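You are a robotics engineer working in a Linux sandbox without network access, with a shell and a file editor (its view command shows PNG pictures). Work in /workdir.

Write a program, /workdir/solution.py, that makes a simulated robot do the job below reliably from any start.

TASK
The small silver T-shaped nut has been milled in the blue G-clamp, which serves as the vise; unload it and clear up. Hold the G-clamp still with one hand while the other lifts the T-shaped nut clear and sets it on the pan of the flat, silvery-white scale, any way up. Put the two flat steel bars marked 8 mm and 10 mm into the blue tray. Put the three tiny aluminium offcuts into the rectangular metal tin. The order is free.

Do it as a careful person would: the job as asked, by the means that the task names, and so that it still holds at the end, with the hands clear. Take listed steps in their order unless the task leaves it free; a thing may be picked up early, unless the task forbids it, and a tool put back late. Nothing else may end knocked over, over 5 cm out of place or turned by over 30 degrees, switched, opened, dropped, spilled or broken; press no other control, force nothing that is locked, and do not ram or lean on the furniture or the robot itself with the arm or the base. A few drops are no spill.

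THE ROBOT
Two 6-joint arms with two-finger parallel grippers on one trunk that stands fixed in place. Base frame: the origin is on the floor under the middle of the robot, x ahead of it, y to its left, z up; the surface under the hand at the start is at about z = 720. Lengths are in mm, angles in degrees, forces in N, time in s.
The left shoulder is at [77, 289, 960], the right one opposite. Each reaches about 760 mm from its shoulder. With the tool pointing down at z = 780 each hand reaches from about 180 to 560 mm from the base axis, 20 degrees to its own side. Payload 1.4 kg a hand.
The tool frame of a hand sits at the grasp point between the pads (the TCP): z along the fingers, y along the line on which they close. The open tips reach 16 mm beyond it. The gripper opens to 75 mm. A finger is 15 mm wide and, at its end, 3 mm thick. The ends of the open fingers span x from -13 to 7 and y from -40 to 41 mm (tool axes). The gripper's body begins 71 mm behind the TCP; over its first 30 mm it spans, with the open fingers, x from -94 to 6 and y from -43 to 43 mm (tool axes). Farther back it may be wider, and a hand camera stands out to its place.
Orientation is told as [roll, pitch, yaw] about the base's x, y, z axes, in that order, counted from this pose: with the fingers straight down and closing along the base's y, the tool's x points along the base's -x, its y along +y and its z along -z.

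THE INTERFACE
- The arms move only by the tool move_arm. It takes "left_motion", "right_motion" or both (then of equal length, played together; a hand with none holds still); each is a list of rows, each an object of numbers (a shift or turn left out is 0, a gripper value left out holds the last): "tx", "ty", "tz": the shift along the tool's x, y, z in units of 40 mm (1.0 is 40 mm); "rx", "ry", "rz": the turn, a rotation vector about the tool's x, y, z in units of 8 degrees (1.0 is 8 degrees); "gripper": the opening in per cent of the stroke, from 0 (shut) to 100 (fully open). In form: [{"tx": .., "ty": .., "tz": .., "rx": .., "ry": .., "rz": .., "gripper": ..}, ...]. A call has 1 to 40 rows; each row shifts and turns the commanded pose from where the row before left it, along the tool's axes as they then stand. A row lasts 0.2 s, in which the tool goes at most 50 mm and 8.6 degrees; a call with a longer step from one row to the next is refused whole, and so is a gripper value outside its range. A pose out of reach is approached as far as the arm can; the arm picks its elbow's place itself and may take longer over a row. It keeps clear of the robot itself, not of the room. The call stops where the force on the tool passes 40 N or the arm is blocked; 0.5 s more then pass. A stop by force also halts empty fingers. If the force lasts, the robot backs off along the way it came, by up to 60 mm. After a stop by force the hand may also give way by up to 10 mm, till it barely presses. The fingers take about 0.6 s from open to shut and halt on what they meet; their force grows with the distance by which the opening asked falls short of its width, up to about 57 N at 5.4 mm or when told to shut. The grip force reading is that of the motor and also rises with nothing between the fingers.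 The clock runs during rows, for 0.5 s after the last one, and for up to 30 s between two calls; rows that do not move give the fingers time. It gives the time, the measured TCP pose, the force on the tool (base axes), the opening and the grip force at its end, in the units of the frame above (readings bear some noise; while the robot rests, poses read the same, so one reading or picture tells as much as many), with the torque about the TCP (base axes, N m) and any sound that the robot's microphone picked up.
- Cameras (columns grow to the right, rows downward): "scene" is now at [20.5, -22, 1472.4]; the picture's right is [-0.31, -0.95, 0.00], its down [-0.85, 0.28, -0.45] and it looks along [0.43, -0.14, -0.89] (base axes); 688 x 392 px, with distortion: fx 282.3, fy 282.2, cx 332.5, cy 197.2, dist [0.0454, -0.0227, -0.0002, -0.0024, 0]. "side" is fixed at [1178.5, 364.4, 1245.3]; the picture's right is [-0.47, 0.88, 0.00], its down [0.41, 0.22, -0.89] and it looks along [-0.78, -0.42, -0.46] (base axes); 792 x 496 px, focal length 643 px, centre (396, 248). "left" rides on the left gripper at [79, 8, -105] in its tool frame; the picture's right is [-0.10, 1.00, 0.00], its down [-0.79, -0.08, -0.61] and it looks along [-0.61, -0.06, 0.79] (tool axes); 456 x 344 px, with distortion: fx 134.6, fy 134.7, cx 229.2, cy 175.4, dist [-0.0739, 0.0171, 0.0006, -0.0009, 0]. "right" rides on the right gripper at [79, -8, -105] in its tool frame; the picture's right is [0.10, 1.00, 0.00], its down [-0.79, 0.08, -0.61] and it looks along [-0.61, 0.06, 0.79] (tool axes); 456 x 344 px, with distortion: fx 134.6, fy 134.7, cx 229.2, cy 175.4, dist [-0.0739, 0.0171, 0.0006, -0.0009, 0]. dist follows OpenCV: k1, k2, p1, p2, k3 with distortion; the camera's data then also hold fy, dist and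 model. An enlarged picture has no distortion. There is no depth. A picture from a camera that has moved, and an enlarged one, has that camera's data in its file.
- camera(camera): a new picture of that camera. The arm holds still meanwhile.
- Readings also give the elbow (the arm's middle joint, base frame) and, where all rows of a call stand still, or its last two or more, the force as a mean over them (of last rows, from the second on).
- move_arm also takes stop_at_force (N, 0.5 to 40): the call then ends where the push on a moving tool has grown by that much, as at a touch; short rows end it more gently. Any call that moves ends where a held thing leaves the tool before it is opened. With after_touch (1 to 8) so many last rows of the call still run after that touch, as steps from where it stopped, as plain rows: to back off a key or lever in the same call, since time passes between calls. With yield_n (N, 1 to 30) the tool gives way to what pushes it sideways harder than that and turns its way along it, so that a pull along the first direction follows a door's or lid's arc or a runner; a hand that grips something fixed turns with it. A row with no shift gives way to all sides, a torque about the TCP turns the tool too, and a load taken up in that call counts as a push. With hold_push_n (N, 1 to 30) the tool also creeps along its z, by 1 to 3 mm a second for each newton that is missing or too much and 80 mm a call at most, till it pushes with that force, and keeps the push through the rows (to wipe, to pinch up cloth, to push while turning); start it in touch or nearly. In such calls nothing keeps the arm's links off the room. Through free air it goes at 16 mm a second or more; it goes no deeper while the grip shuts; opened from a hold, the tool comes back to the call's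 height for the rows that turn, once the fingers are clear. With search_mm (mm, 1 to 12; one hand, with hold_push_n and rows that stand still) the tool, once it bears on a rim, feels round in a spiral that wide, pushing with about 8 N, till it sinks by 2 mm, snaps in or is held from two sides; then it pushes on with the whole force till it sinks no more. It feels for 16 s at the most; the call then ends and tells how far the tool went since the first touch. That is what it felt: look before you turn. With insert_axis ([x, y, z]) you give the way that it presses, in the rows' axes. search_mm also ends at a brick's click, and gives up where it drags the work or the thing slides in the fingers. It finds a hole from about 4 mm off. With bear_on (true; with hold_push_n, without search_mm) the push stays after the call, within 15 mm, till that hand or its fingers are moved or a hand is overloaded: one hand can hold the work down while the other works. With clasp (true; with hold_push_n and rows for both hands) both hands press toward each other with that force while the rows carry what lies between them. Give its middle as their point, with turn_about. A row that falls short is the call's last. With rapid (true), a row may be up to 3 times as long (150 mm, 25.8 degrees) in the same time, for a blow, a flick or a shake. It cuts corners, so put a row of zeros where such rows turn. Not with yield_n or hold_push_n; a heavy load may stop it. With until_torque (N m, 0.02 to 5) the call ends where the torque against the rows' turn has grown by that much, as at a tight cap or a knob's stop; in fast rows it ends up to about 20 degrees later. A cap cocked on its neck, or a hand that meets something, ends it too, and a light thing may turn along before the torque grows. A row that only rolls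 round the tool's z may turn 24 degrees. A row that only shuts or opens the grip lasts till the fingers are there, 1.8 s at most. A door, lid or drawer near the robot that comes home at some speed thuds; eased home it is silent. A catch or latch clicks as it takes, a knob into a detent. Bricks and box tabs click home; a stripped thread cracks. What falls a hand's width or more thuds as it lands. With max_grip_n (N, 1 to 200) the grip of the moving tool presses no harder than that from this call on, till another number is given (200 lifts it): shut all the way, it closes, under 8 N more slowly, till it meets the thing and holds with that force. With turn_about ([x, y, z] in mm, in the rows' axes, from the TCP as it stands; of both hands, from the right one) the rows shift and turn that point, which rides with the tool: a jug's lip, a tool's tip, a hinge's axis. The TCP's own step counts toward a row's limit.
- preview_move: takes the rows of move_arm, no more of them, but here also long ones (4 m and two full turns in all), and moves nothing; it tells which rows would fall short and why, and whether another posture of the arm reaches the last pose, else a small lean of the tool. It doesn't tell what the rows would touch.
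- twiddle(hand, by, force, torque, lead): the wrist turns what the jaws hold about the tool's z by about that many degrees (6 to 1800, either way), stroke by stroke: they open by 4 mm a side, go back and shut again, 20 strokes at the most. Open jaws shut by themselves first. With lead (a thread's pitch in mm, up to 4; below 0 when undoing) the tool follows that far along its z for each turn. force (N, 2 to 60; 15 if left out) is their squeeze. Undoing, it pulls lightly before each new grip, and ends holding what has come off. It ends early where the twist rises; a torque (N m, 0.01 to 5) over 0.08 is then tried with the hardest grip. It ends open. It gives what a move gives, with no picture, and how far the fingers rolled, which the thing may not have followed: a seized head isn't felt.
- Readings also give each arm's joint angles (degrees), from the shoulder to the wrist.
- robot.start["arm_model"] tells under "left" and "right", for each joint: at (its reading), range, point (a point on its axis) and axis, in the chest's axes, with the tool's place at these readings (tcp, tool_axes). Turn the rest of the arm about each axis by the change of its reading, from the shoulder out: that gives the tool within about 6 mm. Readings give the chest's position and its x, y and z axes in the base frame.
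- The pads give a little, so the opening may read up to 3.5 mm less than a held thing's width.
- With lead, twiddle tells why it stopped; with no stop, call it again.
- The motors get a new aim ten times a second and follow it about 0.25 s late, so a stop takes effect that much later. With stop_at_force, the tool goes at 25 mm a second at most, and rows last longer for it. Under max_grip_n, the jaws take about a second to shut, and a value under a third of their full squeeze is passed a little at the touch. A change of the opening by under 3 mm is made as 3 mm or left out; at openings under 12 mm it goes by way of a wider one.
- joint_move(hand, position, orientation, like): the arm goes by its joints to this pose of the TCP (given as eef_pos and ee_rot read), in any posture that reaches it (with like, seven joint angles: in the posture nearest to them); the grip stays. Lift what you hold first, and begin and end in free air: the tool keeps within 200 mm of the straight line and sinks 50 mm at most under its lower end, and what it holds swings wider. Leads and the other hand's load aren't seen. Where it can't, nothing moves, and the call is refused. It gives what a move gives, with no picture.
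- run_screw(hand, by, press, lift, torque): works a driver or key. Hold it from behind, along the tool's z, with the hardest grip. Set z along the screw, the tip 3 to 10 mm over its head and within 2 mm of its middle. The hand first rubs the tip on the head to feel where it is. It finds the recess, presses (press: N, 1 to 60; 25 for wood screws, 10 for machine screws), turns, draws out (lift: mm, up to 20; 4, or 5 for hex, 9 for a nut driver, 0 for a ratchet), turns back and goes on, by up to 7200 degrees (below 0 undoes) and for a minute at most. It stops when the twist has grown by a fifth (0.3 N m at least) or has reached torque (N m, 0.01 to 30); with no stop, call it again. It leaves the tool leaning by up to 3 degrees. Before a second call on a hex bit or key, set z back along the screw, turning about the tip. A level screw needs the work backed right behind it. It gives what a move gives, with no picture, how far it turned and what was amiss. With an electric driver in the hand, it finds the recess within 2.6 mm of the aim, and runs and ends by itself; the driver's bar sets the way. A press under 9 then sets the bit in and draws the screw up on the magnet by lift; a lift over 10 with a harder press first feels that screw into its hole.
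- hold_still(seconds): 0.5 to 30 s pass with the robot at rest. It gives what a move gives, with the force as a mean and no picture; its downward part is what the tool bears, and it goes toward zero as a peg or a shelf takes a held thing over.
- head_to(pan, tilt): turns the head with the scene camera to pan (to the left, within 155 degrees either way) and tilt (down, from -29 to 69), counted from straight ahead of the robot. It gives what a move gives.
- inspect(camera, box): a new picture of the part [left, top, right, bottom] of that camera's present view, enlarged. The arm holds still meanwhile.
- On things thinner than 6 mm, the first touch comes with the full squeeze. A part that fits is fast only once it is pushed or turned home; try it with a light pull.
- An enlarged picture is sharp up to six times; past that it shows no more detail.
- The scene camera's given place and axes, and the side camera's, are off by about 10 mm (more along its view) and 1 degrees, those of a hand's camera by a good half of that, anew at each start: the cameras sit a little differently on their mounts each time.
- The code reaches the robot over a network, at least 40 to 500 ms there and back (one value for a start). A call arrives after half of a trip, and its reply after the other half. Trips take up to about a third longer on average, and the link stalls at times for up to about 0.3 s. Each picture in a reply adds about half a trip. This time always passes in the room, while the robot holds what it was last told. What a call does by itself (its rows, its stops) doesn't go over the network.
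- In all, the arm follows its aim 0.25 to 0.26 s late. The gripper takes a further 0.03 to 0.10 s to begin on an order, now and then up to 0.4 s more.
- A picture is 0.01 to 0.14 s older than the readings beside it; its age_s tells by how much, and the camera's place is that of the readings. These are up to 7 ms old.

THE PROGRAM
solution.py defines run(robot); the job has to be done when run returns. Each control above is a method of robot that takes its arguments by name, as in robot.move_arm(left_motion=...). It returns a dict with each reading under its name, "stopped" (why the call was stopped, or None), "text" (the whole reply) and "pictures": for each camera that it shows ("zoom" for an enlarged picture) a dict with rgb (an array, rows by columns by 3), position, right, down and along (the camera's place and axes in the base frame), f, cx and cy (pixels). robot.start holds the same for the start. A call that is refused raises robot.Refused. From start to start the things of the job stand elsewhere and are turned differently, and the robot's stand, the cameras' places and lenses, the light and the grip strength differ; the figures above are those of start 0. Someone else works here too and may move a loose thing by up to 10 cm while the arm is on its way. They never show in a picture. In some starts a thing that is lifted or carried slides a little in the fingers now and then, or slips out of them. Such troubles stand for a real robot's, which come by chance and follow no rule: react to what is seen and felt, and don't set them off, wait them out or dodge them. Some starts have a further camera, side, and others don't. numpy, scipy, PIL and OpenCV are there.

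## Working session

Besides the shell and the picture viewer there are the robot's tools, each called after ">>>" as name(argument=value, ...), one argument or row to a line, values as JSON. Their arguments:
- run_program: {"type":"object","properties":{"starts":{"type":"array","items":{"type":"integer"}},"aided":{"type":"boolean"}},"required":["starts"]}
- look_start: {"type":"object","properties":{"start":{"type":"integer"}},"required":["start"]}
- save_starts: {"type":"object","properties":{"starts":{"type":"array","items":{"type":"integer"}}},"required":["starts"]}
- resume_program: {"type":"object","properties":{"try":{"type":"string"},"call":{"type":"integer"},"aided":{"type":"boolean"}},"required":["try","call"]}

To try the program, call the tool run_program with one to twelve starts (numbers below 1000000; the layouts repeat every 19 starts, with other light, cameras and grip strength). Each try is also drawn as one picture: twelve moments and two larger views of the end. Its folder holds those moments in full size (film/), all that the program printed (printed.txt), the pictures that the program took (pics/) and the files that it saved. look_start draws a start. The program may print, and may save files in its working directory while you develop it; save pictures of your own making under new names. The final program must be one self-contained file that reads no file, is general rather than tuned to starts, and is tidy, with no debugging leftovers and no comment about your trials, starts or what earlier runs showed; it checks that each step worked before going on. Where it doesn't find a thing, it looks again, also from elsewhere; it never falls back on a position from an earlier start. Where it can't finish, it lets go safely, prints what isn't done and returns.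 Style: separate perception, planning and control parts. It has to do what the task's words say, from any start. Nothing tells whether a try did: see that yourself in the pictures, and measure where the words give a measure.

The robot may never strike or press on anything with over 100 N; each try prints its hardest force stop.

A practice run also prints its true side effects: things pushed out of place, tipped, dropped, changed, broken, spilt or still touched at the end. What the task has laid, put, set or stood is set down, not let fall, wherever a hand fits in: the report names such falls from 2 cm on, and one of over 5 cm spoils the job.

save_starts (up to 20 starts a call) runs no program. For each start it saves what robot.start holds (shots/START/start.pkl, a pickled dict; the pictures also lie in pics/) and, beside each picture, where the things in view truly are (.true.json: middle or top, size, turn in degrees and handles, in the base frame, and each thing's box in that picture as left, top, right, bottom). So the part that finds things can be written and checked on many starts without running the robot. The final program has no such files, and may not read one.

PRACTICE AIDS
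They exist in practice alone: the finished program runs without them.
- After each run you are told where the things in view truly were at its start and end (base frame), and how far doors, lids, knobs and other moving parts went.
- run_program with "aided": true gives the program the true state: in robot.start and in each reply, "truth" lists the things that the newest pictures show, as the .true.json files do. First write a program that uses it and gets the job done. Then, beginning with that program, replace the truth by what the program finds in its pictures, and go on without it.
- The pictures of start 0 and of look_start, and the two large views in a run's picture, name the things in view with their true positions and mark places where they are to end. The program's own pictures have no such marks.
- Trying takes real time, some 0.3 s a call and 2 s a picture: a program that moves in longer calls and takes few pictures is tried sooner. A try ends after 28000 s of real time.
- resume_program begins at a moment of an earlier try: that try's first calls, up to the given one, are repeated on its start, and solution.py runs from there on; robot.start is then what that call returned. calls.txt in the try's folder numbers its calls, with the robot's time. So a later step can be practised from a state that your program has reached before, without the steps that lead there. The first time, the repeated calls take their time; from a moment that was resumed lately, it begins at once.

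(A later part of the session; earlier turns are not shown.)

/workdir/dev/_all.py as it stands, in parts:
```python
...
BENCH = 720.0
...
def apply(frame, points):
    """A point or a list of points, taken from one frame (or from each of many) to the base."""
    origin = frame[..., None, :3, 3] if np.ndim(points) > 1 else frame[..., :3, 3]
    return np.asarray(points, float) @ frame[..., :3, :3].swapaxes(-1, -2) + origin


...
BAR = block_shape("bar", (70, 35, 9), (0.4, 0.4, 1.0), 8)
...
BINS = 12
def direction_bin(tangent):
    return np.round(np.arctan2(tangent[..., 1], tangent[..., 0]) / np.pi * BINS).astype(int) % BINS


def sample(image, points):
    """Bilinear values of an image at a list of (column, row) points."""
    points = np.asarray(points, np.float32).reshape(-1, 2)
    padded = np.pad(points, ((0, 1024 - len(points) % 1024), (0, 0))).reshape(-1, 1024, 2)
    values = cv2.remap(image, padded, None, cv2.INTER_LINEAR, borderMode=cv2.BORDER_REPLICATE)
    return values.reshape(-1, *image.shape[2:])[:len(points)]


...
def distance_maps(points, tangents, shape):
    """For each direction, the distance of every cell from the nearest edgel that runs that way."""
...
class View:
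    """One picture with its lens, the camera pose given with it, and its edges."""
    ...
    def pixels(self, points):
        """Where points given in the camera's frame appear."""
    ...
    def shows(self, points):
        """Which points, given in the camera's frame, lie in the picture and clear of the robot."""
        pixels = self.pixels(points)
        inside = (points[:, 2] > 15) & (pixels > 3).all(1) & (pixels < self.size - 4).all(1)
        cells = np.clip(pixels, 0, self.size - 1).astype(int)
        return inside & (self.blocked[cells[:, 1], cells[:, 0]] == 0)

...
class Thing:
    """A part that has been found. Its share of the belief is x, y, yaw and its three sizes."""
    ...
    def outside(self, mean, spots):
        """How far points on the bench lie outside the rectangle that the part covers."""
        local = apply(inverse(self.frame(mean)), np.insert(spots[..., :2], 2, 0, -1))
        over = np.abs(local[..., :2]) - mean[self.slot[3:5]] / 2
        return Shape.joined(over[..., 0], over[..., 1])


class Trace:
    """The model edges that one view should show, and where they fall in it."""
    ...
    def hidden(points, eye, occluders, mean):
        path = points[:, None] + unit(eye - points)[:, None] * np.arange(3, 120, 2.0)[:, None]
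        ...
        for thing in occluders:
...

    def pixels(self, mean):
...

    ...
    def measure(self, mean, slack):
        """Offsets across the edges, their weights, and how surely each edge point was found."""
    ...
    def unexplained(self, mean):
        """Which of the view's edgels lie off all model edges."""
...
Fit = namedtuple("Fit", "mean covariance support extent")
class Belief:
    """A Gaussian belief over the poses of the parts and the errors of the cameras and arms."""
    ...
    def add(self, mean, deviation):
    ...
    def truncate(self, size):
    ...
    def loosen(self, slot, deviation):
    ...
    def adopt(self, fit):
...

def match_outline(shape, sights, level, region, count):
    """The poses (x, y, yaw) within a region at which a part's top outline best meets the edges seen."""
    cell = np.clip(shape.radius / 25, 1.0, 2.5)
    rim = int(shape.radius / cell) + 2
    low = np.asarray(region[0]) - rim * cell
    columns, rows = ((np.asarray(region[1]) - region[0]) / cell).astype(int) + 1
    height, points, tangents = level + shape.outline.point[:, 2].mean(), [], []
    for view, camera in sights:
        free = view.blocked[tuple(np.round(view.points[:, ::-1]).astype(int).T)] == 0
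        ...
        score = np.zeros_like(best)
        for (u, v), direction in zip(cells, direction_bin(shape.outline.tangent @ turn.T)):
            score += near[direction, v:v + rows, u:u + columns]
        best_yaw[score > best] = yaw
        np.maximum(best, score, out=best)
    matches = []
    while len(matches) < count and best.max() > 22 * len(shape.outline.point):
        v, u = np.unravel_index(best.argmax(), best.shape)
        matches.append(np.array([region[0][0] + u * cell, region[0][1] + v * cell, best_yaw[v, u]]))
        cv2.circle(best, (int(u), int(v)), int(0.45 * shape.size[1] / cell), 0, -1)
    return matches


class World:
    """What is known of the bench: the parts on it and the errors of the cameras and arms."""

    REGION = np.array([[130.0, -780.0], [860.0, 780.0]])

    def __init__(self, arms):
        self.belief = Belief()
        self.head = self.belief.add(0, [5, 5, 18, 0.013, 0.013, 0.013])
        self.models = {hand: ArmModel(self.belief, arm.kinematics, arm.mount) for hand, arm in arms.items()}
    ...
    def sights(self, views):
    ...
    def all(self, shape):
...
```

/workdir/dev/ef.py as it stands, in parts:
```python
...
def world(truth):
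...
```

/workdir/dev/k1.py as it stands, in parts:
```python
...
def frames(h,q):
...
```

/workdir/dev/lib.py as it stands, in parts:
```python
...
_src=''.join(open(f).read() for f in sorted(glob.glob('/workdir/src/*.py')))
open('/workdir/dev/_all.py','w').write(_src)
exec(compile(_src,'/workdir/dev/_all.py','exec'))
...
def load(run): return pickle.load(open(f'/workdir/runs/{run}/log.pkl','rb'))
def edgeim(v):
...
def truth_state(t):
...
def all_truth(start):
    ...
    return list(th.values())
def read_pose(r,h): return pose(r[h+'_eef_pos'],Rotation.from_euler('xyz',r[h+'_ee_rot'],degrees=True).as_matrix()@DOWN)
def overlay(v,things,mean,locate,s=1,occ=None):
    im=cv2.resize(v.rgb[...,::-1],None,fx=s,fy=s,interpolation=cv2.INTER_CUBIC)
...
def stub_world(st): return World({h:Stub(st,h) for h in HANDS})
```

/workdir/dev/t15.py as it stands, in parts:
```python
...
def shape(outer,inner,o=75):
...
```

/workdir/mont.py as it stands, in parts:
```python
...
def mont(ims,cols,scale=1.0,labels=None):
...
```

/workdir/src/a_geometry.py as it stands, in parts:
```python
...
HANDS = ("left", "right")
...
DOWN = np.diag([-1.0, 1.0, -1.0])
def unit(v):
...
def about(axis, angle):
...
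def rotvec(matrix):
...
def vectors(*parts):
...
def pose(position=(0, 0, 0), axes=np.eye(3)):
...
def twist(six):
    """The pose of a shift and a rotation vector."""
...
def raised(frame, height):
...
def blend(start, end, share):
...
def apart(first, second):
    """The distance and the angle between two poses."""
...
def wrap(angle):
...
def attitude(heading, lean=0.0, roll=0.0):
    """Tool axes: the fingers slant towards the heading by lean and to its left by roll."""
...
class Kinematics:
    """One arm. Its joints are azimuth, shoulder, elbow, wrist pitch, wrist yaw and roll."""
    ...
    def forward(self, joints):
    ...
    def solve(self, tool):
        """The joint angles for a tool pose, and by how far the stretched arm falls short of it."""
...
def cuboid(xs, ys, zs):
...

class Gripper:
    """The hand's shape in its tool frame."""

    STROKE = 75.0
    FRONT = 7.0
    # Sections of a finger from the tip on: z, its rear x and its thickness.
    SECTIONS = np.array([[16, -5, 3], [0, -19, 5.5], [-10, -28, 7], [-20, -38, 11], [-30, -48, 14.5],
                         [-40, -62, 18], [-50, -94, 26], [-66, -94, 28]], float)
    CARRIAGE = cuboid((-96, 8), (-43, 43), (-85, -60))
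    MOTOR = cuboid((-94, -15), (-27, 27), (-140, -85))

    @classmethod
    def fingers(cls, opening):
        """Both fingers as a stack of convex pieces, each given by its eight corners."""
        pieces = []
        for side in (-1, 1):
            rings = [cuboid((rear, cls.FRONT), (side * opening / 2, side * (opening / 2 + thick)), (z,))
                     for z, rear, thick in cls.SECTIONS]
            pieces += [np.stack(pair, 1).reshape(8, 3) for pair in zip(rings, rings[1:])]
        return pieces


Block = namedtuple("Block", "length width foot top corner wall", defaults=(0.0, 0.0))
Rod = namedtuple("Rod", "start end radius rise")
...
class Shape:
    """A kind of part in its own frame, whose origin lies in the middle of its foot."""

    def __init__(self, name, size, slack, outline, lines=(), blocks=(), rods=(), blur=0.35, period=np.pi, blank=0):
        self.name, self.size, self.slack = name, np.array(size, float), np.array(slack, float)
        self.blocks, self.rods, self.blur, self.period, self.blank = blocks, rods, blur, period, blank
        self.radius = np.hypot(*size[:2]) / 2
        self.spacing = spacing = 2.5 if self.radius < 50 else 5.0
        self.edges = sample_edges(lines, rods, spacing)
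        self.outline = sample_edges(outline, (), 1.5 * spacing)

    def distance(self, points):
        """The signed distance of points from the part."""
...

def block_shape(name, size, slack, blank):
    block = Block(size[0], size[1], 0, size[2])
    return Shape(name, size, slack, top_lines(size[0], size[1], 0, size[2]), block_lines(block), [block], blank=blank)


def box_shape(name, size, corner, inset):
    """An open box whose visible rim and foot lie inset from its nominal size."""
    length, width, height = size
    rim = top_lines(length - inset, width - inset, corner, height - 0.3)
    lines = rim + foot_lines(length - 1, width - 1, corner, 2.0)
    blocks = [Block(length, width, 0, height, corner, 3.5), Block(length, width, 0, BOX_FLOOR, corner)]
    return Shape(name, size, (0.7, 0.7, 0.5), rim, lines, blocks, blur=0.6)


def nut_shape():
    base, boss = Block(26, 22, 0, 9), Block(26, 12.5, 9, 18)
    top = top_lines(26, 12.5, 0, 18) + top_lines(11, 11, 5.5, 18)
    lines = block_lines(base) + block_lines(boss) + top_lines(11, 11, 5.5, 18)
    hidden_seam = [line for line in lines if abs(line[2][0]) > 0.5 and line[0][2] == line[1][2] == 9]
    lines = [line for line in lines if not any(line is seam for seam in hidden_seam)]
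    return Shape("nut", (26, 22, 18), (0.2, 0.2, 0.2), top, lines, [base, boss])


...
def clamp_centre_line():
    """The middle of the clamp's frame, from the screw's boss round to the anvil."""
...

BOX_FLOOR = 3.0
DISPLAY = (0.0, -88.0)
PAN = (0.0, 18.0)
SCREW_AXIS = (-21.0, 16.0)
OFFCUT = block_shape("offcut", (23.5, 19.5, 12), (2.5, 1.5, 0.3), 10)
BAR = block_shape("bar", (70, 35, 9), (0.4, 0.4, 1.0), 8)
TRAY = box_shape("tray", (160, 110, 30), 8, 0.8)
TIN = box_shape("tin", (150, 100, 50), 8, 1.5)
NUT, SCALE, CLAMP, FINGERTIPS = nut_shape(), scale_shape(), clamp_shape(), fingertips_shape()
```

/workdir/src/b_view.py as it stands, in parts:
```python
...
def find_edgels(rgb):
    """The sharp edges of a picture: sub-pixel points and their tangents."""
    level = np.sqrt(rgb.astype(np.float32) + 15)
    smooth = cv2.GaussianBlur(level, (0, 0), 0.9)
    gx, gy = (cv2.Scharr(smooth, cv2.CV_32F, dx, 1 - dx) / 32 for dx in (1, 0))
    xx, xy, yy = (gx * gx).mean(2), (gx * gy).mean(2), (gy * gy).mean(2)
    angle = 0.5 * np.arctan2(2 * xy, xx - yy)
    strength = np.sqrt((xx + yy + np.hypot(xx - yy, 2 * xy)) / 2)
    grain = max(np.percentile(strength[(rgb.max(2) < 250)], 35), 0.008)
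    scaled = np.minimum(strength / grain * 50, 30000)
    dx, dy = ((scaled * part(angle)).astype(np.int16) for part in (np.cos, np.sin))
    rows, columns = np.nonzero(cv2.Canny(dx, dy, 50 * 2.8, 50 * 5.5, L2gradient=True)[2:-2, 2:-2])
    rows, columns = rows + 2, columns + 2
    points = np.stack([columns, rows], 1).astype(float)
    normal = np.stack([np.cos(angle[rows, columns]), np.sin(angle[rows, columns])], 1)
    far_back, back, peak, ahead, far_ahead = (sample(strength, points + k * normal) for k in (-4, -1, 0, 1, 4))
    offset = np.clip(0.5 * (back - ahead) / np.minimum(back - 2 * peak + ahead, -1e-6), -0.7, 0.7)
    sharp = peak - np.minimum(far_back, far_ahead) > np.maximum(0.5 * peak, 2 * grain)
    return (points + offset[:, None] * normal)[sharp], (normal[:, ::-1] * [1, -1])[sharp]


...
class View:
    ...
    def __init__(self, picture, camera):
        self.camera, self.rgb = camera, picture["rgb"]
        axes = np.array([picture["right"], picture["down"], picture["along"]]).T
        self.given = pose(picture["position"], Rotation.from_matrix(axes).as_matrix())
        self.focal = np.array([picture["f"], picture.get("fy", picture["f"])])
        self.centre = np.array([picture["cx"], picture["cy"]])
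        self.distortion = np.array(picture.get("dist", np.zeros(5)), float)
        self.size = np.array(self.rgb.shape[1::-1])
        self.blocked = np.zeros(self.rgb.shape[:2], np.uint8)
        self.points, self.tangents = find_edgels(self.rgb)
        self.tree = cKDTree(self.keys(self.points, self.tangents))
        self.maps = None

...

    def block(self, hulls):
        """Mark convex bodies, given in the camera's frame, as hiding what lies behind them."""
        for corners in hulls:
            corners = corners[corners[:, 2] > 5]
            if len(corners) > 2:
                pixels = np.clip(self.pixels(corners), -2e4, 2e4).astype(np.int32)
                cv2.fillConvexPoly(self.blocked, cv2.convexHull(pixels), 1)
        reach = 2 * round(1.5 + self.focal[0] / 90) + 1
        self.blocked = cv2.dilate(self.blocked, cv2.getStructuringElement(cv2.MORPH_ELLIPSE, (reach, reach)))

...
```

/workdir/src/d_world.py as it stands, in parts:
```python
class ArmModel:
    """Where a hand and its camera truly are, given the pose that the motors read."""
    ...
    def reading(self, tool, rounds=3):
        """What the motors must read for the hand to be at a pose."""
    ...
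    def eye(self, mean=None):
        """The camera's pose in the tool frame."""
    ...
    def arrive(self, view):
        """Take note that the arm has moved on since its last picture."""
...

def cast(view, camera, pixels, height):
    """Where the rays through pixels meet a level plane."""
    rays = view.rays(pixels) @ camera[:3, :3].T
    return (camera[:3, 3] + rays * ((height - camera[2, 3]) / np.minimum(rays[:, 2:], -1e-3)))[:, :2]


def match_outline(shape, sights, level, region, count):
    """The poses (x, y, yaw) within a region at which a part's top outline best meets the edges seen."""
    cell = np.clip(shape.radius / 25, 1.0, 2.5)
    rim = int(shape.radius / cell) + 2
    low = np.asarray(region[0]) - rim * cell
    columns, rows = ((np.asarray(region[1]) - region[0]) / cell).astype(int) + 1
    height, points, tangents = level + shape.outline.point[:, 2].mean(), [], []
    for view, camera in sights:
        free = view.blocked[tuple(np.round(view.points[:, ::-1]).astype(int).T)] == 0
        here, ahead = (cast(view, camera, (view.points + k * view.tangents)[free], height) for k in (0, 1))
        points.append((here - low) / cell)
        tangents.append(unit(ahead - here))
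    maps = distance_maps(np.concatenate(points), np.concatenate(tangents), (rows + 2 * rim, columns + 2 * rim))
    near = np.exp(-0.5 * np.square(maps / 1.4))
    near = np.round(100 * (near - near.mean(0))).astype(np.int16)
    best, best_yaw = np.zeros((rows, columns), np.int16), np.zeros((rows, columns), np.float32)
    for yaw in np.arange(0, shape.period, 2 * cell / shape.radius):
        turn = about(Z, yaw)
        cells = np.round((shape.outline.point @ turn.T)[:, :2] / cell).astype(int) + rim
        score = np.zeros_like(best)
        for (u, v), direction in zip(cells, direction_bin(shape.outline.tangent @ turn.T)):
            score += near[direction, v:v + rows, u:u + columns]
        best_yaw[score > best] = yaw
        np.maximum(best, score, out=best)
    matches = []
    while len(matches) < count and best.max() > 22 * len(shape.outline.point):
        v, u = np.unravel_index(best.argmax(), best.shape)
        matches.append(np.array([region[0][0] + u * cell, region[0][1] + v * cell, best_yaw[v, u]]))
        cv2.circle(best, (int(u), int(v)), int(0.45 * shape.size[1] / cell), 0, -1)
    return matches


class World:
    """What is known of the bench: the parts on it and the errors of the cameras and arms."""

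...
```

View /workdir/v/a.png

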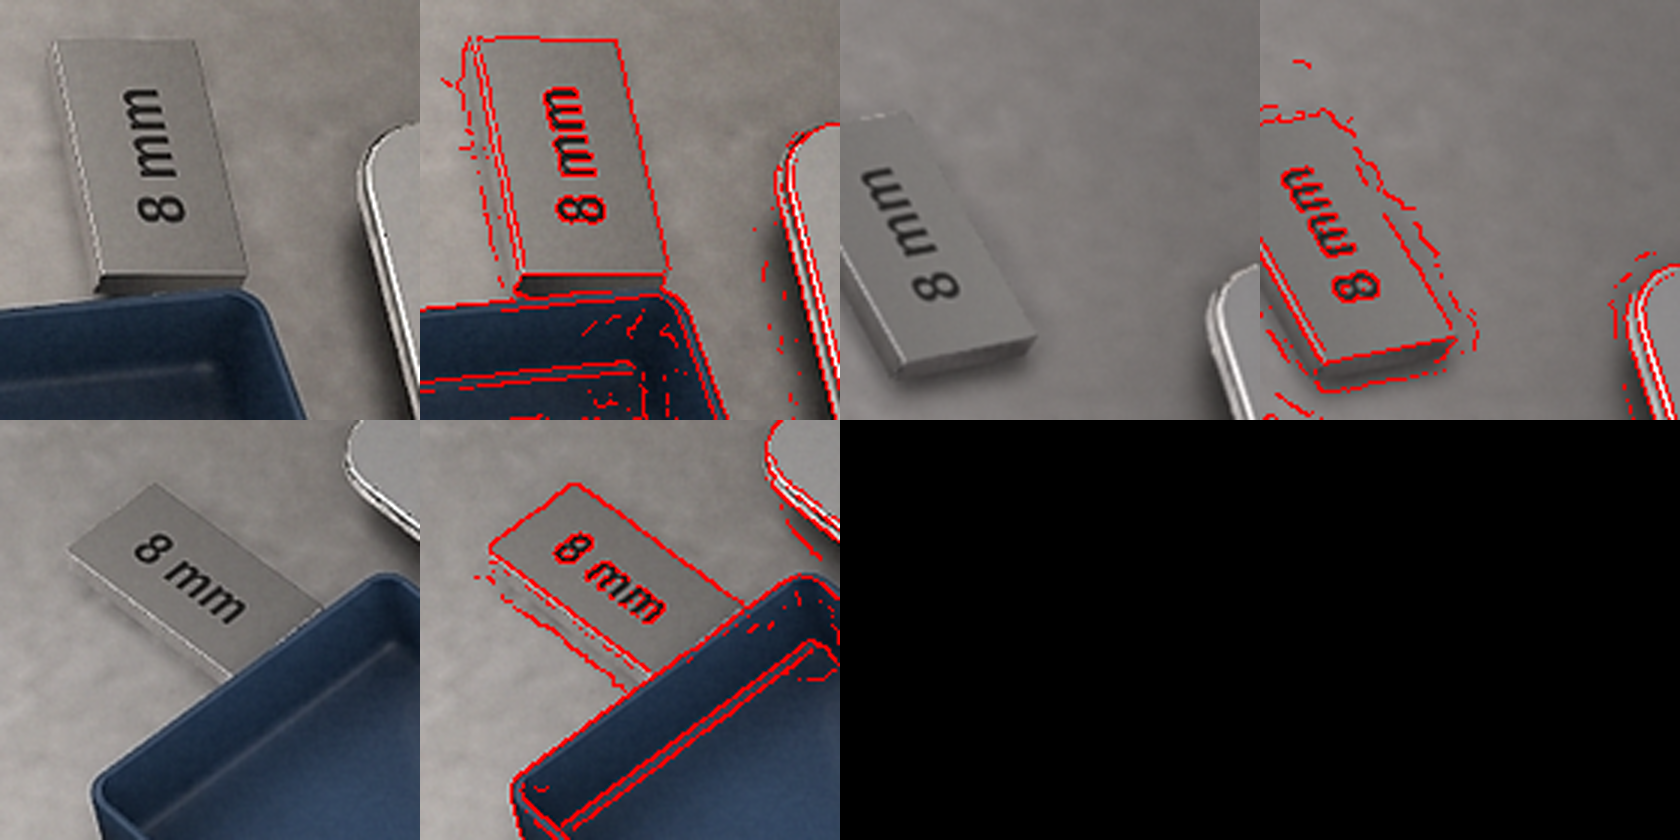

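```bash
cd /workdir; cat > dev/t18.py <<'E'
from lib import *
L=load('008_start22');st=L[0][2];W=stub_world(st)
vs=[View(r['pictures']['zoom'],'scene') for n,k,r in L[1:] if n=='inspect' and k.get('camera')=='scene']
print(np.array(match_outline(BAR,W.sights(vs),BENCH,W.REGION,10)))
print(np.array(match_outline(BAR,W.sights(vs),BENCH,np.array([[550,-350],[650,-250.]]),10)))
E
python3 dev/t18.py
```

```text
[[ 607.4  -290.08    0.  ]
 [ 443.05  249.93    2.48]
 [ 346.   -432.52    1.6 ]
 [ 331.92  397.07    1.6 ]
 [ 328.79  583.33    1.6 ]
 [ 330.35  487.85    1.6 ]
 [ 529.14 -542.08    0.  ]
 [ 342.87 -244.69    1.6 ]
 [ 330.35  453.42    1.6 ]
 [ 347.57 -532.69    1.6 ]]
[[ 606.35 -288.96    0.  ]
 [ 557.83 -324.96    0.  ]
 [ 579.74 -288.96    0.  ]
 [ 579.74 -324.96    0.  ]
 [ 600.09 -323.39    0.  ]
 [ 623.57 -288.96    0.  ]
 [ 564.09 -290.52    0.  ]
 [ 587.57 -303.04    1.52]
 [ 581.3  -273.3     1.68]
 [ 554.7  -274.87    1.44]]
```

```bash
cd /workdir; cat > dev/t17.py <<'E'
from lib import *
ims=[]
for d,P in (('008_start22',(520,0)),):
    L=load(d)
    for n,k,r in L[1:]:
        if n=='inspect' and k.get('camera')=='scene':
            v=View(r['pictures']['zoom'],'scene');c=apply(inverse(v.given),[[*P,725]]);u=v.pixels(c)[0].astype(int)
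            if (u>-50).all() and (u<v.size+50).all():
                u=np.clip(u,70,v.size-70)
                ims+= [im[u[1]-70:u[1]+70,u[0]-70:u[0]+70] for im in (v.rgb[...,::-1],edgeim(v))]
cv2.imwrite('v/a.png',mont(ims,4,2.5))
E
python3 dev/t17.py
```

```text
(no output)
```

View /workdir/v/a.png

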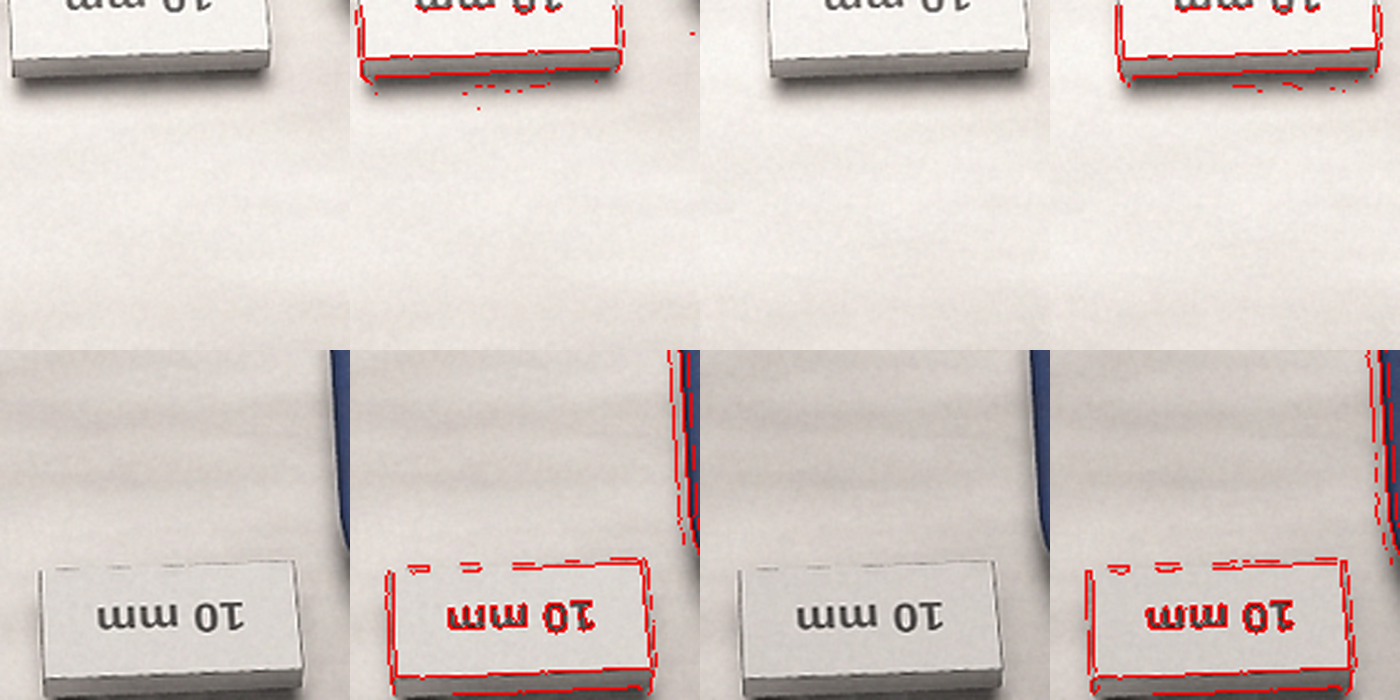

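```bash
cd /workdir; cat > dev/t18.py <<'E'
from lib import *
L=load('008_start22');st=L[0][2];W=stub_world(st)
vs=[View(r['pictures']['zoom'],'scene') for n,k,r in L[1:] if n=='inspect' and k.get('camera')=='scene']
src=open('dev/_all.py').read();a=src.index('def match_outline');b=src.index('class World')
exec(src[a:b].replace('best_yaw[v, u]]))','best_yaw[v, u],best.max()/len(shape.outline.point)]))'))
print(np.array(match_outline(BAR,W.sights(vs),BENCH,W.REGION,12)))
print(np.array(match_outline(BAR,W.sights(vs),BENCH,np.array([[480,-50],[560,50.]]),3)))
E
python3 dev/t18.py
```

```text
[[ 607.4  -290.08    0.     67.46]
 [ 443.05  249.93    2.48   55.54]
 [ 346.   -432.52    1.6    55.5 ]
 [ 331.92  397.07    1.6    54.45]
 [ 328.79  583.33    1.6    54.18]
 [ 330.35  487.85    1.6    54.12]
 [ 529.14 -542.08    0.     53.93]
 [ 342.87 -244.69    1.6    53.84]
 [ 330.35  453.42    1.6    53.84]
 [ 347.57 -532.69    1.6    53.77]
 [ 331.92  417.41    1.6    53.66]
 [ 333.48  304.72    1.6    53.46]]
[[517.57   1.65   1.6   53.55]
 [517.57 -15.56   1.6   29.46]
 [516.    17.31   1.6   25.95]]
```

```bash
cd /workdir; python3 - <<'E'
s=open('src/d_world.py').read()
a=s.index('def cast(');
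s=s[:a]+'''def cast(view, camera, pixels, height):
    """Where the rays through pixels meet a level plane."""
    rays = view.rays(pixels) @ camera[:3, :3].T
    return (camera[:3, 3] + rays * ((height - camera[2, 3]) / np.minimum(rays[:, 2:], -1e-3)))[:, :2]


def edge_nearness(sights, height, origin, cell, shape):
    """On a grid in a level plane: how near an edge of each direction is, and last how near any are."""
    points, tangents = [], []
    for view, camera in sights:
        free = view.blocked[tuple(np.round(view.points[:, ::-1]).astype(int).T)] == 0
        here, ahead = (cast(view, camera, (view.points + k * view.tangents)[free], height) for k in (0, 1))
        points.append((here - origin) / cell)
        tangents.append(unit(ahead - here))
    near = np.exp(-0.5 * np.square(distance_maps(np.concatenate(points), np.concatenate(tangents), shape) / 1.4))
    busy = near.mean(0, keepdims=True)
    return np.round(100 * np.concatenate([near - busy, busy])).astype(np.int16)


def match_outline(shape, sights, level, region, allowed):
    """Yield the places (x, y, yaw) in a region at which a part's outline meets the edges seen, best first."""
    outline, cell = shape.outline, np.clip(shape.radius / 25, 1.0, 2.5)
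    spots = vectors(*np.meshgrid(*[np.arange(low, high, cell) for low, high in region.T]))
    (rows, columns), rim = spots.shape[:2], int(shape.radius / cell) + 2
    near = edge_nearness(sights, level + outline.point[:, 2].mean(), region[0] - rim * cell, cell,
                         (rows + 2 * rim, columns + 2 * rim))

    def mean_at(points, layers):
        total = np.zeros((rows, columns), np.int16)
        for (u, v), layer in zip(np.round(points[:, :2] / cell).astype(int) + rim, layers):
            total += near[layer, v:v + rows, u:u + columns]
        return total / np.float32(100 * max(len(points), 1))

    lengthwise = np.abs(outline.tangent[:, 0]) > 0.7
    best, best_yaw = np.zeros((2, rows, columns), np.float32)
    for yaw in np.arange(0, shape.period, 1.6 * cell / shape.radius):
        turn = about(Z, yaw).T
        along, across = (mean_at(outline.point[part] @ turn, direction_bin(outline.tangent[part] @ turn))
                         for part in (lengthwise, ~lengthwise))
        score = (along + across + np.minimum(along, across)) / 3
        if len(shape.lettering):
            score += 0.3 * mean_at(shape.lettering @ turn, itertools.repeat(BINS))
        best_yaw[score > best] = yaw
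        np.maximum(best, score, out=best)
    good = best > 0.2
    best[good] *= allowed(spots[good])
    while best.max() > 0.2:
        v, u = np.unravel_index(best.argmax(), best.shape)
        yield np.append(spots[v, u], best_yaw[v, u])
        cv2.circle(best, (int(u), int(v)), int(0.45 * shape.size[1] / cell), 0, -1)


def blueness(sights, points):
    """How much bluer than red the pictures are at these points, from -1 to 1."""
    colours = [np.zeros((0, 3))]
    for view, camera in sights:
        local = apply(inverse(camera), points)
        colours.append(sample(view.rgb, view.pixels(local))[view.shows(local)])
    red, _, blue = np.concatenate(colours).T
    return np.median((blue - red) / (blue + red + 1)) if len(red) else 0.0


class World:
    """What is known of the bench: the parts on it and the errors of the cameras and arms."""

    REGION = np.array([[130.0, -780.0], [860.0, 780.0]])
    CONVINCING = 0.56

    def __init__(self, arms):
        self.belief = Belief()
        self.head = self.belief.add(0, [5, 5, 18, 0.013, 0.013, 0.013])
        self.models = {hand: ArmModel(self.belief, arm.kinematics, arm.mount) for hand, arm in arms.items()}
        self.lasting = len(self.belief.mean)
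        self.things = []
        self.clutter = None

    def locate(self, mean, view):
        if view.camera == "scene":
            return view.given @ twist(mean[self.head])
        return self.models[view.camera].camera(mean, view)

    def sights(self, views):
        return [(view, self.locate(self.belief.mean, view)) for view in views]

    def frame(self, thing):
        return thing.frame(self.belief.mean)

    def size(self, thing):
        return self.belief.mean[thing.slot[3:]]

    def all(self, shape):
        return [thing for thing in self.things if thing.shape is shape]

    def new_thing(self, shape, place, level, spread=(2.5, 2.5, 0.05)):
        return Thing(shape, self.belief.add(np.append(place, shape.size), np.append(spread, shape.slack)), level)

    def showing(self, views, thing):
        points = thing.points(self.belief.mean, thing.shape.outline.point)
        return [view for view, camera in self.sights(views) if view.shows(apply(inverse(camera), points)).any()]

    def gap(self, thing, other, mean):
        """The distance between the footprints of two parts."""
        return min(b.outside(mean, a.points(mean, a.shape.outline.point)).min()
                   for a, b in ((thing, other), (other, thing)))

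    def fit(self, views, things):
        camera = views[0].camera
        slots = self.head if camera == "scene" else self.models[camera].slots
        occluders = self.things + [thing for thing in things if thing not in self.things]
        return self.belief.fit(views, things, occluders, self.locate, slots)

    def calibrate_mount(self, view):
        """Find a hand's camera relative to its open fingertips."""
        model, size = self.models[view.camera], len(self.belief.mean)
        tips = self.new_thing(FINGERTIPS, np.zeros(3), 0, np.zeros(3))
        fit = self.belief.fit([view], [tips], [], lambda mean, _: model.eye(mean), model.lens)
        if fit.support[tips] > 0.75:
            self.belief.adopt(fit)
        self.belief.truncate(size)
        return fit.support[tips] > 0.75

    def likeness(self, views, thing, mean):
        """How well the pictures bear a part out: its edges are there, both ways, and no others cross it."""
        shape = thing.shape
        near = [other for other in self.things if other is not thing and self.gap(thing, other, mean) < 40]
        found, shown, stray, ink, length = np.zeros(3), np.zeros(3), 0, 0, 1
        for view in views:
            trace = Trace(view, [thing] + near, self.things + [thing], mean, self.locate)
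            own = trace.owner == 0
            if not own.any():
                continue
            found += np.bincount(trace.axis[own], trace.measure(mean, 0)[2][own], 3)
            shown += np.bincount(trace.axis[own], trace.share[own], 3)
            length += (trace.share * trace.blur)[own].sum() / shape.blur * shape.spacing
            top = thing.level + mean[thing.slot[5]]
            depth = thing.outside(mean, cast(view, self.locate(mean, view), view.points[trace.unexplained(mean)], top))
            stray += np.count_nonzero((depth < 6) & (depth > -shape.blank))
            ink += np.count_nonzero(depth < -shape.blank) * (len(shape.lettering) > 0)
        weakest = (found[:2] / np.maximum(shown[:2], 6)).min()
        tidiness = -stray / length * (1 if shape.blank else 0.3)
        return (found.sum() / max(shown.sum(), 1) + weakest) / 2 + tidiness + min(ink / length / 2, 0.15)

    def colour_fits(self, views, thing):
        """The tray is blue and the tin is not."""
        if thing.shape not in (TRAY, TIN):
            return True
        inside = thing.points(self.belief.mean, thing.shape.outline.point * [0.8, 0.8, 1])
        return (blueness(self.sights(views), inside) > 0.15) == (thing.shape is TRAY)

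    def free_spots(self, shape, level, spots):
        """Where the middle of such a part could be, given the other parts at its level."""
        free, points = np.ones(len(spots), bool), np.insert(spots, 2, level + 4, 1)
        for other in self.things:
            if other.shape is CLAMP:
                free &= other.distance(self.belief.mean, points, 50) > 0.3 * min(shape.size[1], 20)
            elif abs(other.level - level) < 1:
                free &= other.outside(self.belief.mean, spots) > 0.35 * shape.size[1]
        return free

    def try_thing(self, views, shape, place, level, spread=(2.5, 2.5, 0.05)):
        """The likeness of a part supposed at a place, and the belief that would result."""
        size = len(self.belief.mean)
        thing = self.new_thing(shape, place, level, spread)
        views, trial = self.showing(views, thing), Trial(-1.0, thing, None)
        if views and self.colour_fits(views, thing):
            fit = self.fit(views, [thing])
            trial = Trial(self.likeness(views, thing, fit.mean), thing, fit)
        self.belief.truncate(size)
        return trial

    def accept(self, trial):
        self.belief.adopt(trial.fit)
        self.things.append(trial.thing)
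        return trial.thing

    def find(self, views, shape, wanted, level=BENCH, region=REGION):
        """Look for parts of one kind, and add the most convincing ones to the world."""
        def free(spots):
            return self.free_spots(shape, level, spots)

        places = list(itertools.islice(match_outline(shape, self.sights(views), level, region, free), 3 + 2 * wanted))
        scores = [self.try_thing(views, shape, place, level).likeness for place in places]
        found = []
        for index in np.argsort(scores)[::-1]:
            if len(found) < wanted and scores[index] > self.CONVINCING - 0.2 and free(places[index][None, :2])[0]:
                trial = self.try_thing(views, shape, places[index], level)
                if trial.likeness > self.CONVINCING:
                    found.append(self.accept(trial))
        return found

    def forget(self):
        self.things = []
        self.belief.truncate(self.lasting)


Trial = namedtuple("Trial", "likeness thing fit")
'''
open('src/d_world.py','w').write(s)
s=open('src/a_geometry.py').read()
s=s.replace("""    def __init__(self, name, size, slack, outline, lines=(), blocks=(), rods=(), blur=0.35, period=np.pi, blank=0):
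""","""    def __init__(self, name, size, slack, outline, lines=(), blocks=(), rods=(), blur=0.35, period=np.pi,
                 blank=0, lettering=()):
""").replace("        self.radius = np.hypot","        self.lettering = np.array(lettering, float)\n        self.radius = np.hypot")
s=s.replace("def block_shape(name, size, slack, blank):","def block_shape(name, size, slack, **looks):").replace("[block], blank=blank)","[block], **looks)")
s=s.replace("(2.5, 1.5, 0.3), 10)","(2.5, 1.5, 0.3), blank=15)").replace("(0.4, 0.4, 1.0), 8)","(0.4, 0.4, 1.0), blank=8, lettering=vectors(np.arange(-16, 17, 4), 0, 9))")
s=s.replace("top, lines, [base, boss])","top, lines, [base, boss], blank=1)")
open('src/a_geometry.py','w').write(s)
E
cat > dev/t16.py <<'E'
from lib import *
old=World.try_thing
def tt(s,*a,**k):
    t=old(s,*a,**k);LOG.append(t.likeness);return t
World.try_thing=tt
for d in sys.argv[1:]:
    d=d.split('/')[-1];L=load(d);st=L[0][2];W=stub_world(st);n0=int(d.split('start')[1]);t0=time.time()
    vs=[View(r['pictures']['zoom'],'scene') for n,k,r in L[1:] if n=='inspect' and k.get('camera')=='scene']
    line=d
    for sh,want in((SCALE,1),(TRAY,1),(CLAMP,1),(TIN,1),(NUT,1),(BAR,2),(OFFCUT,3)):
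        LOG=[];f=W.find(vs,sh,want);n=3+2*want
        line+=' | %s%s '%(sh.name[:3],'' if len(f)==want else '!!!')+' '.join('%d'%(100*x) for x in sorted(LOG[:-len(f) or None])[::-1][:want+1])
    print(line,'%.0fs'%(time.time()-t0))
E
python3 dev/t16.py runs/008_start{19,20,21,22,23,24} > dev/o1.txt & python3 dev/t16.py runs/008_start{25,26,27,28,29,31} > dev/o2.txt; wait; cat dev/o1.txt dev/o2.txt
```

```text
008_start19 | sca 91 39 | tra 85 27 | cla 90 31 | tin 81 28 | nut 83 35 | bar 94 86 61 | off 97 92 77 53 12s
008_start20 | sca 91 43 | tra 91 41 | cla 93 27 | tin 93 35 | nut 84 43 | bar 109 82 57 | off 92 91 88 85 14s
008_start21 | sca 94 42 | tra 93 37 | cla 92 22 | tin 90 31 | nut 80 34 | bar 87 84 44 | off 94 92 89 34 13s
008_start22 | sca 96 39 | tra 86 18 | cla 90 32 | tin 89 37 | nut 85 49 | bar 108 107 51 | off 97 96 84 33 10s
008_start23 | sca 91 38 | tra 83 32 | cla 79 35 | tin 97 60 | nut 74 42 | bar 106 87 53 | off 93 90 72 43 11s
008_start24 | sca 81 41 | tra 90 38 | cla 89 31 | tin 92 33 | nut 81 36 | bar 88 76 18 | off 85 81 72 45 11s
008_start25 | sca 73 44 | tra 97 -100 | cla 89 32 | tin 83 36 | nut 70 24 | bar 89 81 34 | off 98 93 92 31 13s
008_start26 | sca 89 36 | tra 75 -100 | cla 84 26 | tin 81 31 | nut 83 34 | bar 90 87 24 | off 87 80 77 39 13s
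008_start27 | sca 90 38 | tra 94 20 | cla 91 36 | tin 95 36 | nut 78 29 | bar 106 78 33 | off 94 76 69 39 14s
008_start28 | sca 86 46 | tra 92 -100 | cla 90 35 | tin 96 35 | nut 82 40 | bar 107 76 30 | off!!! 92 92 89 24 11s
008_start29 | sca 92 56 | tra 91 -100 | cla 91 41 | tin 93 35 | nut 80 29 | bar 107 92 30 | off 86 84 78 34 12s
008_start31 | sca 98 48 | tra 91 41 | cla 85 29 | tin 95 52 | nut 78 5 | bar 105 102 73 | off 92 89 88 11 10s
```

```bash
cd /workdir; python3 - <<'E'
s=open('src/a_geometry.py').read()
a=s.index('class Gripper:');b=s.index('Block = namedtuple')
s=s[:a]+'''def finger_points(sections, front):
    """Points on both faces of one finger, whose pad lies in the plane y = 0."""
    points = []
    for z in (16, 12, 8, 4, 0, -5, -10, -16, -23, -31, -40, -50, -62):
        rear, thick = (np.interp(-z, -sections[:, 0], sections[:, k]) for k in (1, 2))
        points += itertools.product(np.linspace(rear, front, 4 if z > 0 else 6), (0, thick), (z,))
    return np.array(points)


class Gripper:
    """The hand's shape in its tool frame."""

    STROKE = 75.0
    FRONT = 7.0
    # Sections of a finger from the tip on: z, its rear x and its thickness.
    SECTIONS = np.array([[16, -5, 3], [0, -19, 5.5], [-10, -28, 7], [-20, -38, 11], [-30, -48, 15],
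                         [-40, -62, 19], [-50, -94, 26], [-66, -94, 28]], float)
    FINGER = finger_points(SECTIONS, FRONT)
    PAD = np.array([(x, 0, z) for x in np.arange(-40, 7.1, 1.0) for z in np.arange(-24, 16.1, 1.0)
                    if x > -5 - 0.87 * (16 - z)])
    CASING = [cuboid((-96, 8), (-43, 43), (-85, -60)), cuboid((-94, -15), (-27, 27), (-140, -85))]
    # Balls (x, y, z, radius) that cover the carriage, the motor, the camera and its stalk.
    BALLS = np.array([(x, y, -74, 17) for x in (-82, -56, -31, -6) for y in (-29, 0, 29)]
                     + [(-44, 0, z, 32) for z in (-105, -135, -166)]
                     + [(x, 0, -121, 9) for x in (5, 25, 45, 62)] + [(87, y, -119, 16) for y in (-8, 8)], float)

    @classmethod
    def fingers(cls, opening):
        """Points on both fingers, for one opening or for each of many."""
        one = cls.FINGER + np.multiply.outer(np.divide(opening, 2), Y)[..., None, :]
        return np.concatenate([one, one * [1, -1, 1]], -2)

    @classmethod
    def hulls(cls, opening):
        """The hand as convex pieces, each given by its corners."""
        pieces = list(cls.CASING)
        for side in (-1, 1):
            rings = [cuboid((rear, cls.FRONT), (side * opening / 2, side * (opening / 2 + thick)), (z,))
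                     for z, rear, thick in cls.SECTIONS]
            pieces += [np.concatenate(pair) for pair in zip(rings, rings[1:])]
        return pieces


'''+s[b:]
s=s.replace("""    blocks = [Block(length, width, 0, height, corner, 3.5), Block(length, width, 0, BOX_FLOOR, corner)]
    return Shape(name, size, (0.7, 0.7, 0.5), rim, lines, blocks, blur=0.6)""","""    return Shape(name, size, (0.7, 0.7, 0.5), rim, lines, [Block(length, width, 0, height, corner, 3.5)], blur=0.6)""")
s=s.replace("BOX_FLOOR = 3.0\n","").replace("PAN = (0.0, 18.0)\n","")
s+='''
# Where each kind of part belongs: how many there are, the height of the floor, and the spots on it.
Goal = namedtuple("Goal", "part count holder floor spots leeway")
GOALS = (Goal(OFFCUT, 3, TIN, 2.0, np.array([[-42, 0], [0, 0], [42, 0]]), (14, 18)),
         Goal(BAR, 2, TRAY, 3.0, np.array([[-36, 0], [36, 0]]), (16, 16)),
         Goal(NUT, 1, SCALE, 18.0, np.array([[0, 18]]), (48, 45)))
'''
open('src/a_geometry.py','w').write(s)

s=open('src/b_view.py').read()
s=s.replace('"""The sharp edges of a picture: sub-pixel points and their tangents."""','"""The sharp edges of a picture: sub-pixel points, their tangents and their strengths."""')
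s=s.replace("(normal[:, ::-1] * [1, -1])[sharp]\n","(normal[:, ::-1] * [1, -1])[sharp], peak[sharp]\n")
s=s.replace("self.points, self.tangents = find_edgels","self.points, self.tangents, self.strengths = find_edgels")
s=s.replace('''    def block(self, hulls):''','''    def box(self, centre, zoom):
        """The part of the picture round a pixel that gives this enlargement."""
        half = self.size / zoom / 2
        centre = np.clip(centre, half, self.size - half)
        return [int(round(value)) for value in (*(centre - half), *(centre + half))]

    def block(self, hulls):''')
open('src/b_view.py','w').write(s)

s=open('src/d_world.py').read()
a=s.index('    def forget(self):')
s=s[:a]+'''    def map_clutter(self, views):
        """Note where strong edges that belong to no known part suggest other things on the bench."""
        spots = []
        for view, camera in self.sights(views):
            pixels = view.points[view.strengths > 0.45]
            foreign = np.ones(len(pixels), bool)
            for thing, share in itertools.product(self.things, (-0.6, 0, 0.5, 1)):
                height = thing.level + share * thing.shape.size[2]
                foreign &= thing.outside(self.belief.mean, cast(view, camera, pixels, height)) > 5
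            spots.append(cast(view, camera, pixels[foreign], BENCH + 8))
        spots = np.concatenate(spots)
        self.clutter = cKDTree(spots[cKDTree(spots).query(spots, [8])[0][:, 0] < 6])

    def observe(self, views):
        """Correct the belief with a hand's pictures, and tell how well each part in them was borne out."""
        self.models[views[0].camera].arrive(views[0])
        things = [thing for thing in self.things if self.showing(views, thing)]
        fit = self.fit(views, things)
        doubted = [thing for thing in things if fit.support[thing] < 0.4]
        if doubted:
            rest = self.fit(views, [thing for thing in things if thing not in doubted])
            fit = Fit(rest.mean, rest.covariance, fit.support | rest.support, fit.extent | rest.extent)
        if sum(fit.extent[thing] for thing in things if fit.support[thing] > 0.55) > 25:
            self.belief.adopt(fit)
        return fit

    def in_sight(self, thing, eye):
        """The share of a part's top outline that no other part hides from a point."""
        points = thing.points(self.belief.mean, thing.shape.outline.point)
        return 1 - Trace.hidden(points, eye, [other for other in self.things if other is not thing],
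                                self.belief.mean).mean()

    def forget(self):
        self.things = []
        self.belief.truncate(self.lasting)


Trial = namedtuple("Trial", "likeness thing fit")
'''
open('src/d_world.py','w').write(s)
E
cat > src/e_plan.py <<'E'


# ======================================================================================
# Planning
# ======================================================================================

# A pose of a hand relative to a part, with the opening to come in with and the width to expect.
Grasp = namedtuple("Grasp", "cost hand thing local opening width lean roll")
# A pose of a hand relative to a holder at which a carried part stands on the holder's floor.
Drop = namedtuple("Drop", "cost holder local")

BARRED = 100.0
TRAVEL_HEIGHT = 72.0


def shortfall(value, wanted, scale):
    return np.square(np.maximum(wanted - value, 0) / scale)


def clearance_cost(clearance, wanted=10.0, least=1.0):
    return shortfall(clearance, wanted, 3) + BARRED * (clearance < least)


def carry_points(frames, points):
    """Each set of points taken through its own frame."""
    return points @ frames[:, :3, :3].swapaxes(1, 2) + frames[:, None, :3, 3]


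def lowest(tool, opening):
    """The height of the hand's lowest point."""
    balls = apply(tool, Gripper.BALLS[:, :3])[..., 2] - Gripper.BALLS[:, 3]
    return np.minimum(apply(tool, Gripper.fingers(opening))[..., 2].min(-1), balls.min(-1))


def pinch_pose(axes, spot, tip_height, band, opening):
    """Tool poses whose lower tip is at tip_height and whose pads meet a band of heights over a spot."""
    tips = carry_points(pose(axes=axes), Gripper.fingers(opening))[..., 2].min(1)
    pads = apply(pose(axes=axes), Gripper.PAD)
    heights = pads[..., 2] + (tip_height - tips)[:, None]
    touching = (heights > band[0]) & (heights < np.maximum(band[1], heights.min(1, keepdims=True) + 3))
    middle = (pads * touching[..., None]).sum(1) / np.maximum(touching.sum(1), 1)[:, None]
    return pose(np.column_stack([spot - middle[:, :2], tip_height - tips]), axes)


class Planner:
    """Chooses poses for the hands by random search on smooth costs."""

    def __init__(self, world):
        self.world = world
        self.random = np.random.default_rng(1)

    def minimise(self, cost, bounds, count=900):
        low, high = np.array(bounds, float).T
        trials = self.random.uniform(low, high, (count, len(low)))
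        for scale in np.geomspace(0.1, 0.012, 6):
            costs = cost(trials)
            best = trials[np.argsort(costs)[:14]]
            jitter = self.random.normal(0, scale * (high - low), (12 * len(best), len(low)))
            trials = np.concatenate([best, np.clip(np.repeat(best, 12, 0) + jitter, low, high)])
        return best[:1], costs.min()

    @staticmethod
    def with_dear_part(costs, dear, keep=200):
        """Add a slow cost for the best candidates only, and rule out the others."""
        chosen = np.argsort(costs)[:keep]
        total = costs + 10 * BARRED
        total[chosen] = costs[chosen] + dear(chosen)
        return total

    def bearing(self, hand, point):
        offset = point[:2] - self.world.models[hand].kinematics.root[:2]
        return np.arctan2(offset[1], offset[0])

    def reach_cost(self, hand, tools):
        model = self.world.models[hand]
        margin = degrees(model.kinematics.margin(model.reading(tools, 2)))
        return shortfall(np.maximum(margin, 0), 10, 6) + (margin < 0) * (BARRED - margin)

    def distance(self, points, skip=(), within=30.0):
        """The distance of points from the nearest known part."""
        result, low = np.full(points.shape[:-1], within), points[..., 2] < BENCH + 52 + within
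        for thing in self.world.things:
            if thing not in skip and low.any():
                result[low] = np.minimum(result[low], thing.distance(self.world.belief.mean, points[low], within))
        return result

    def obstacle_cost(self, tools, fingers, floor, skip):
        """The cost of coming near parts and clutter with the hand, and near the floor with its body."""
        points, balls = carry_points(tools, fingers), apply(tools, Gripper.BALLS[:, :3])
        body = np.minimum(self.distance(balls, within=50.0), balls[..., 2] - floor) - Gripper.BALLS[:, 3]
        clutter, low = np.full(points.shape[:-1], 8.0), points[..., 2] < BENCH + 18
        clutter[low] = np.minimum(self.world.clutter.query(points[low][:, :2], distance_upper_bound=8)[0], 8)
        return (clearance_cost(self.distance(points, skip, 12.0).min(1)) + clearance_cost(body.min(1), 14, 3)
                + shortfall(clutter.min(1), 8, 3))

    def grasp(self, hand, thing, leans=(0, 54)):
        """The best way for a hand to take a small part by two opposite sides."""
        frame, (length, width, height) = self.world.frame(thing), self.world.size(thing)
        yaw, bearing = np.arctan2(frame[1, 0], frame[0, 0]), self.bearing(hand, frame[:3, 3])
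        long = length > Gripper.STROKE - 20

        def poses(trials):
            heading, lean, roll, slide, spare = trials.T
            turn = heading - yaw
            skew = wrap(2 * turn) / 2 if long else wrap(4 * turn) / 4
            across = np.where(long | (np.abs(np.cos(turn)) > np.sqrt(0.5)), width, length)
            span = np.minimum(length * np.abs(np.sin(turn)) + width * np.abs(np.cos(turn)),
                              (across + 24 * np.abs(np.sin(skew))) / np.maximum(np.cos(skew), 0.1))
            opening = np.minimum(span + 2 * spare, Gripper.STROKE)
            spot = frame[:2, 3] + slide[:, None] * vectors(np.cos(heading - skew), np.sin(heading - skew))
            band = (thing.level, thing.level + min(height, 12))
            return pinch_pose(attitude(heading, lean, roll), spot, thing.level + 1, band, opening), opening, skew, across

        def cost(trials):
            _, lean, roll, slide, spare = trials.T
            tools, opening, skew, _ = poses(trials)
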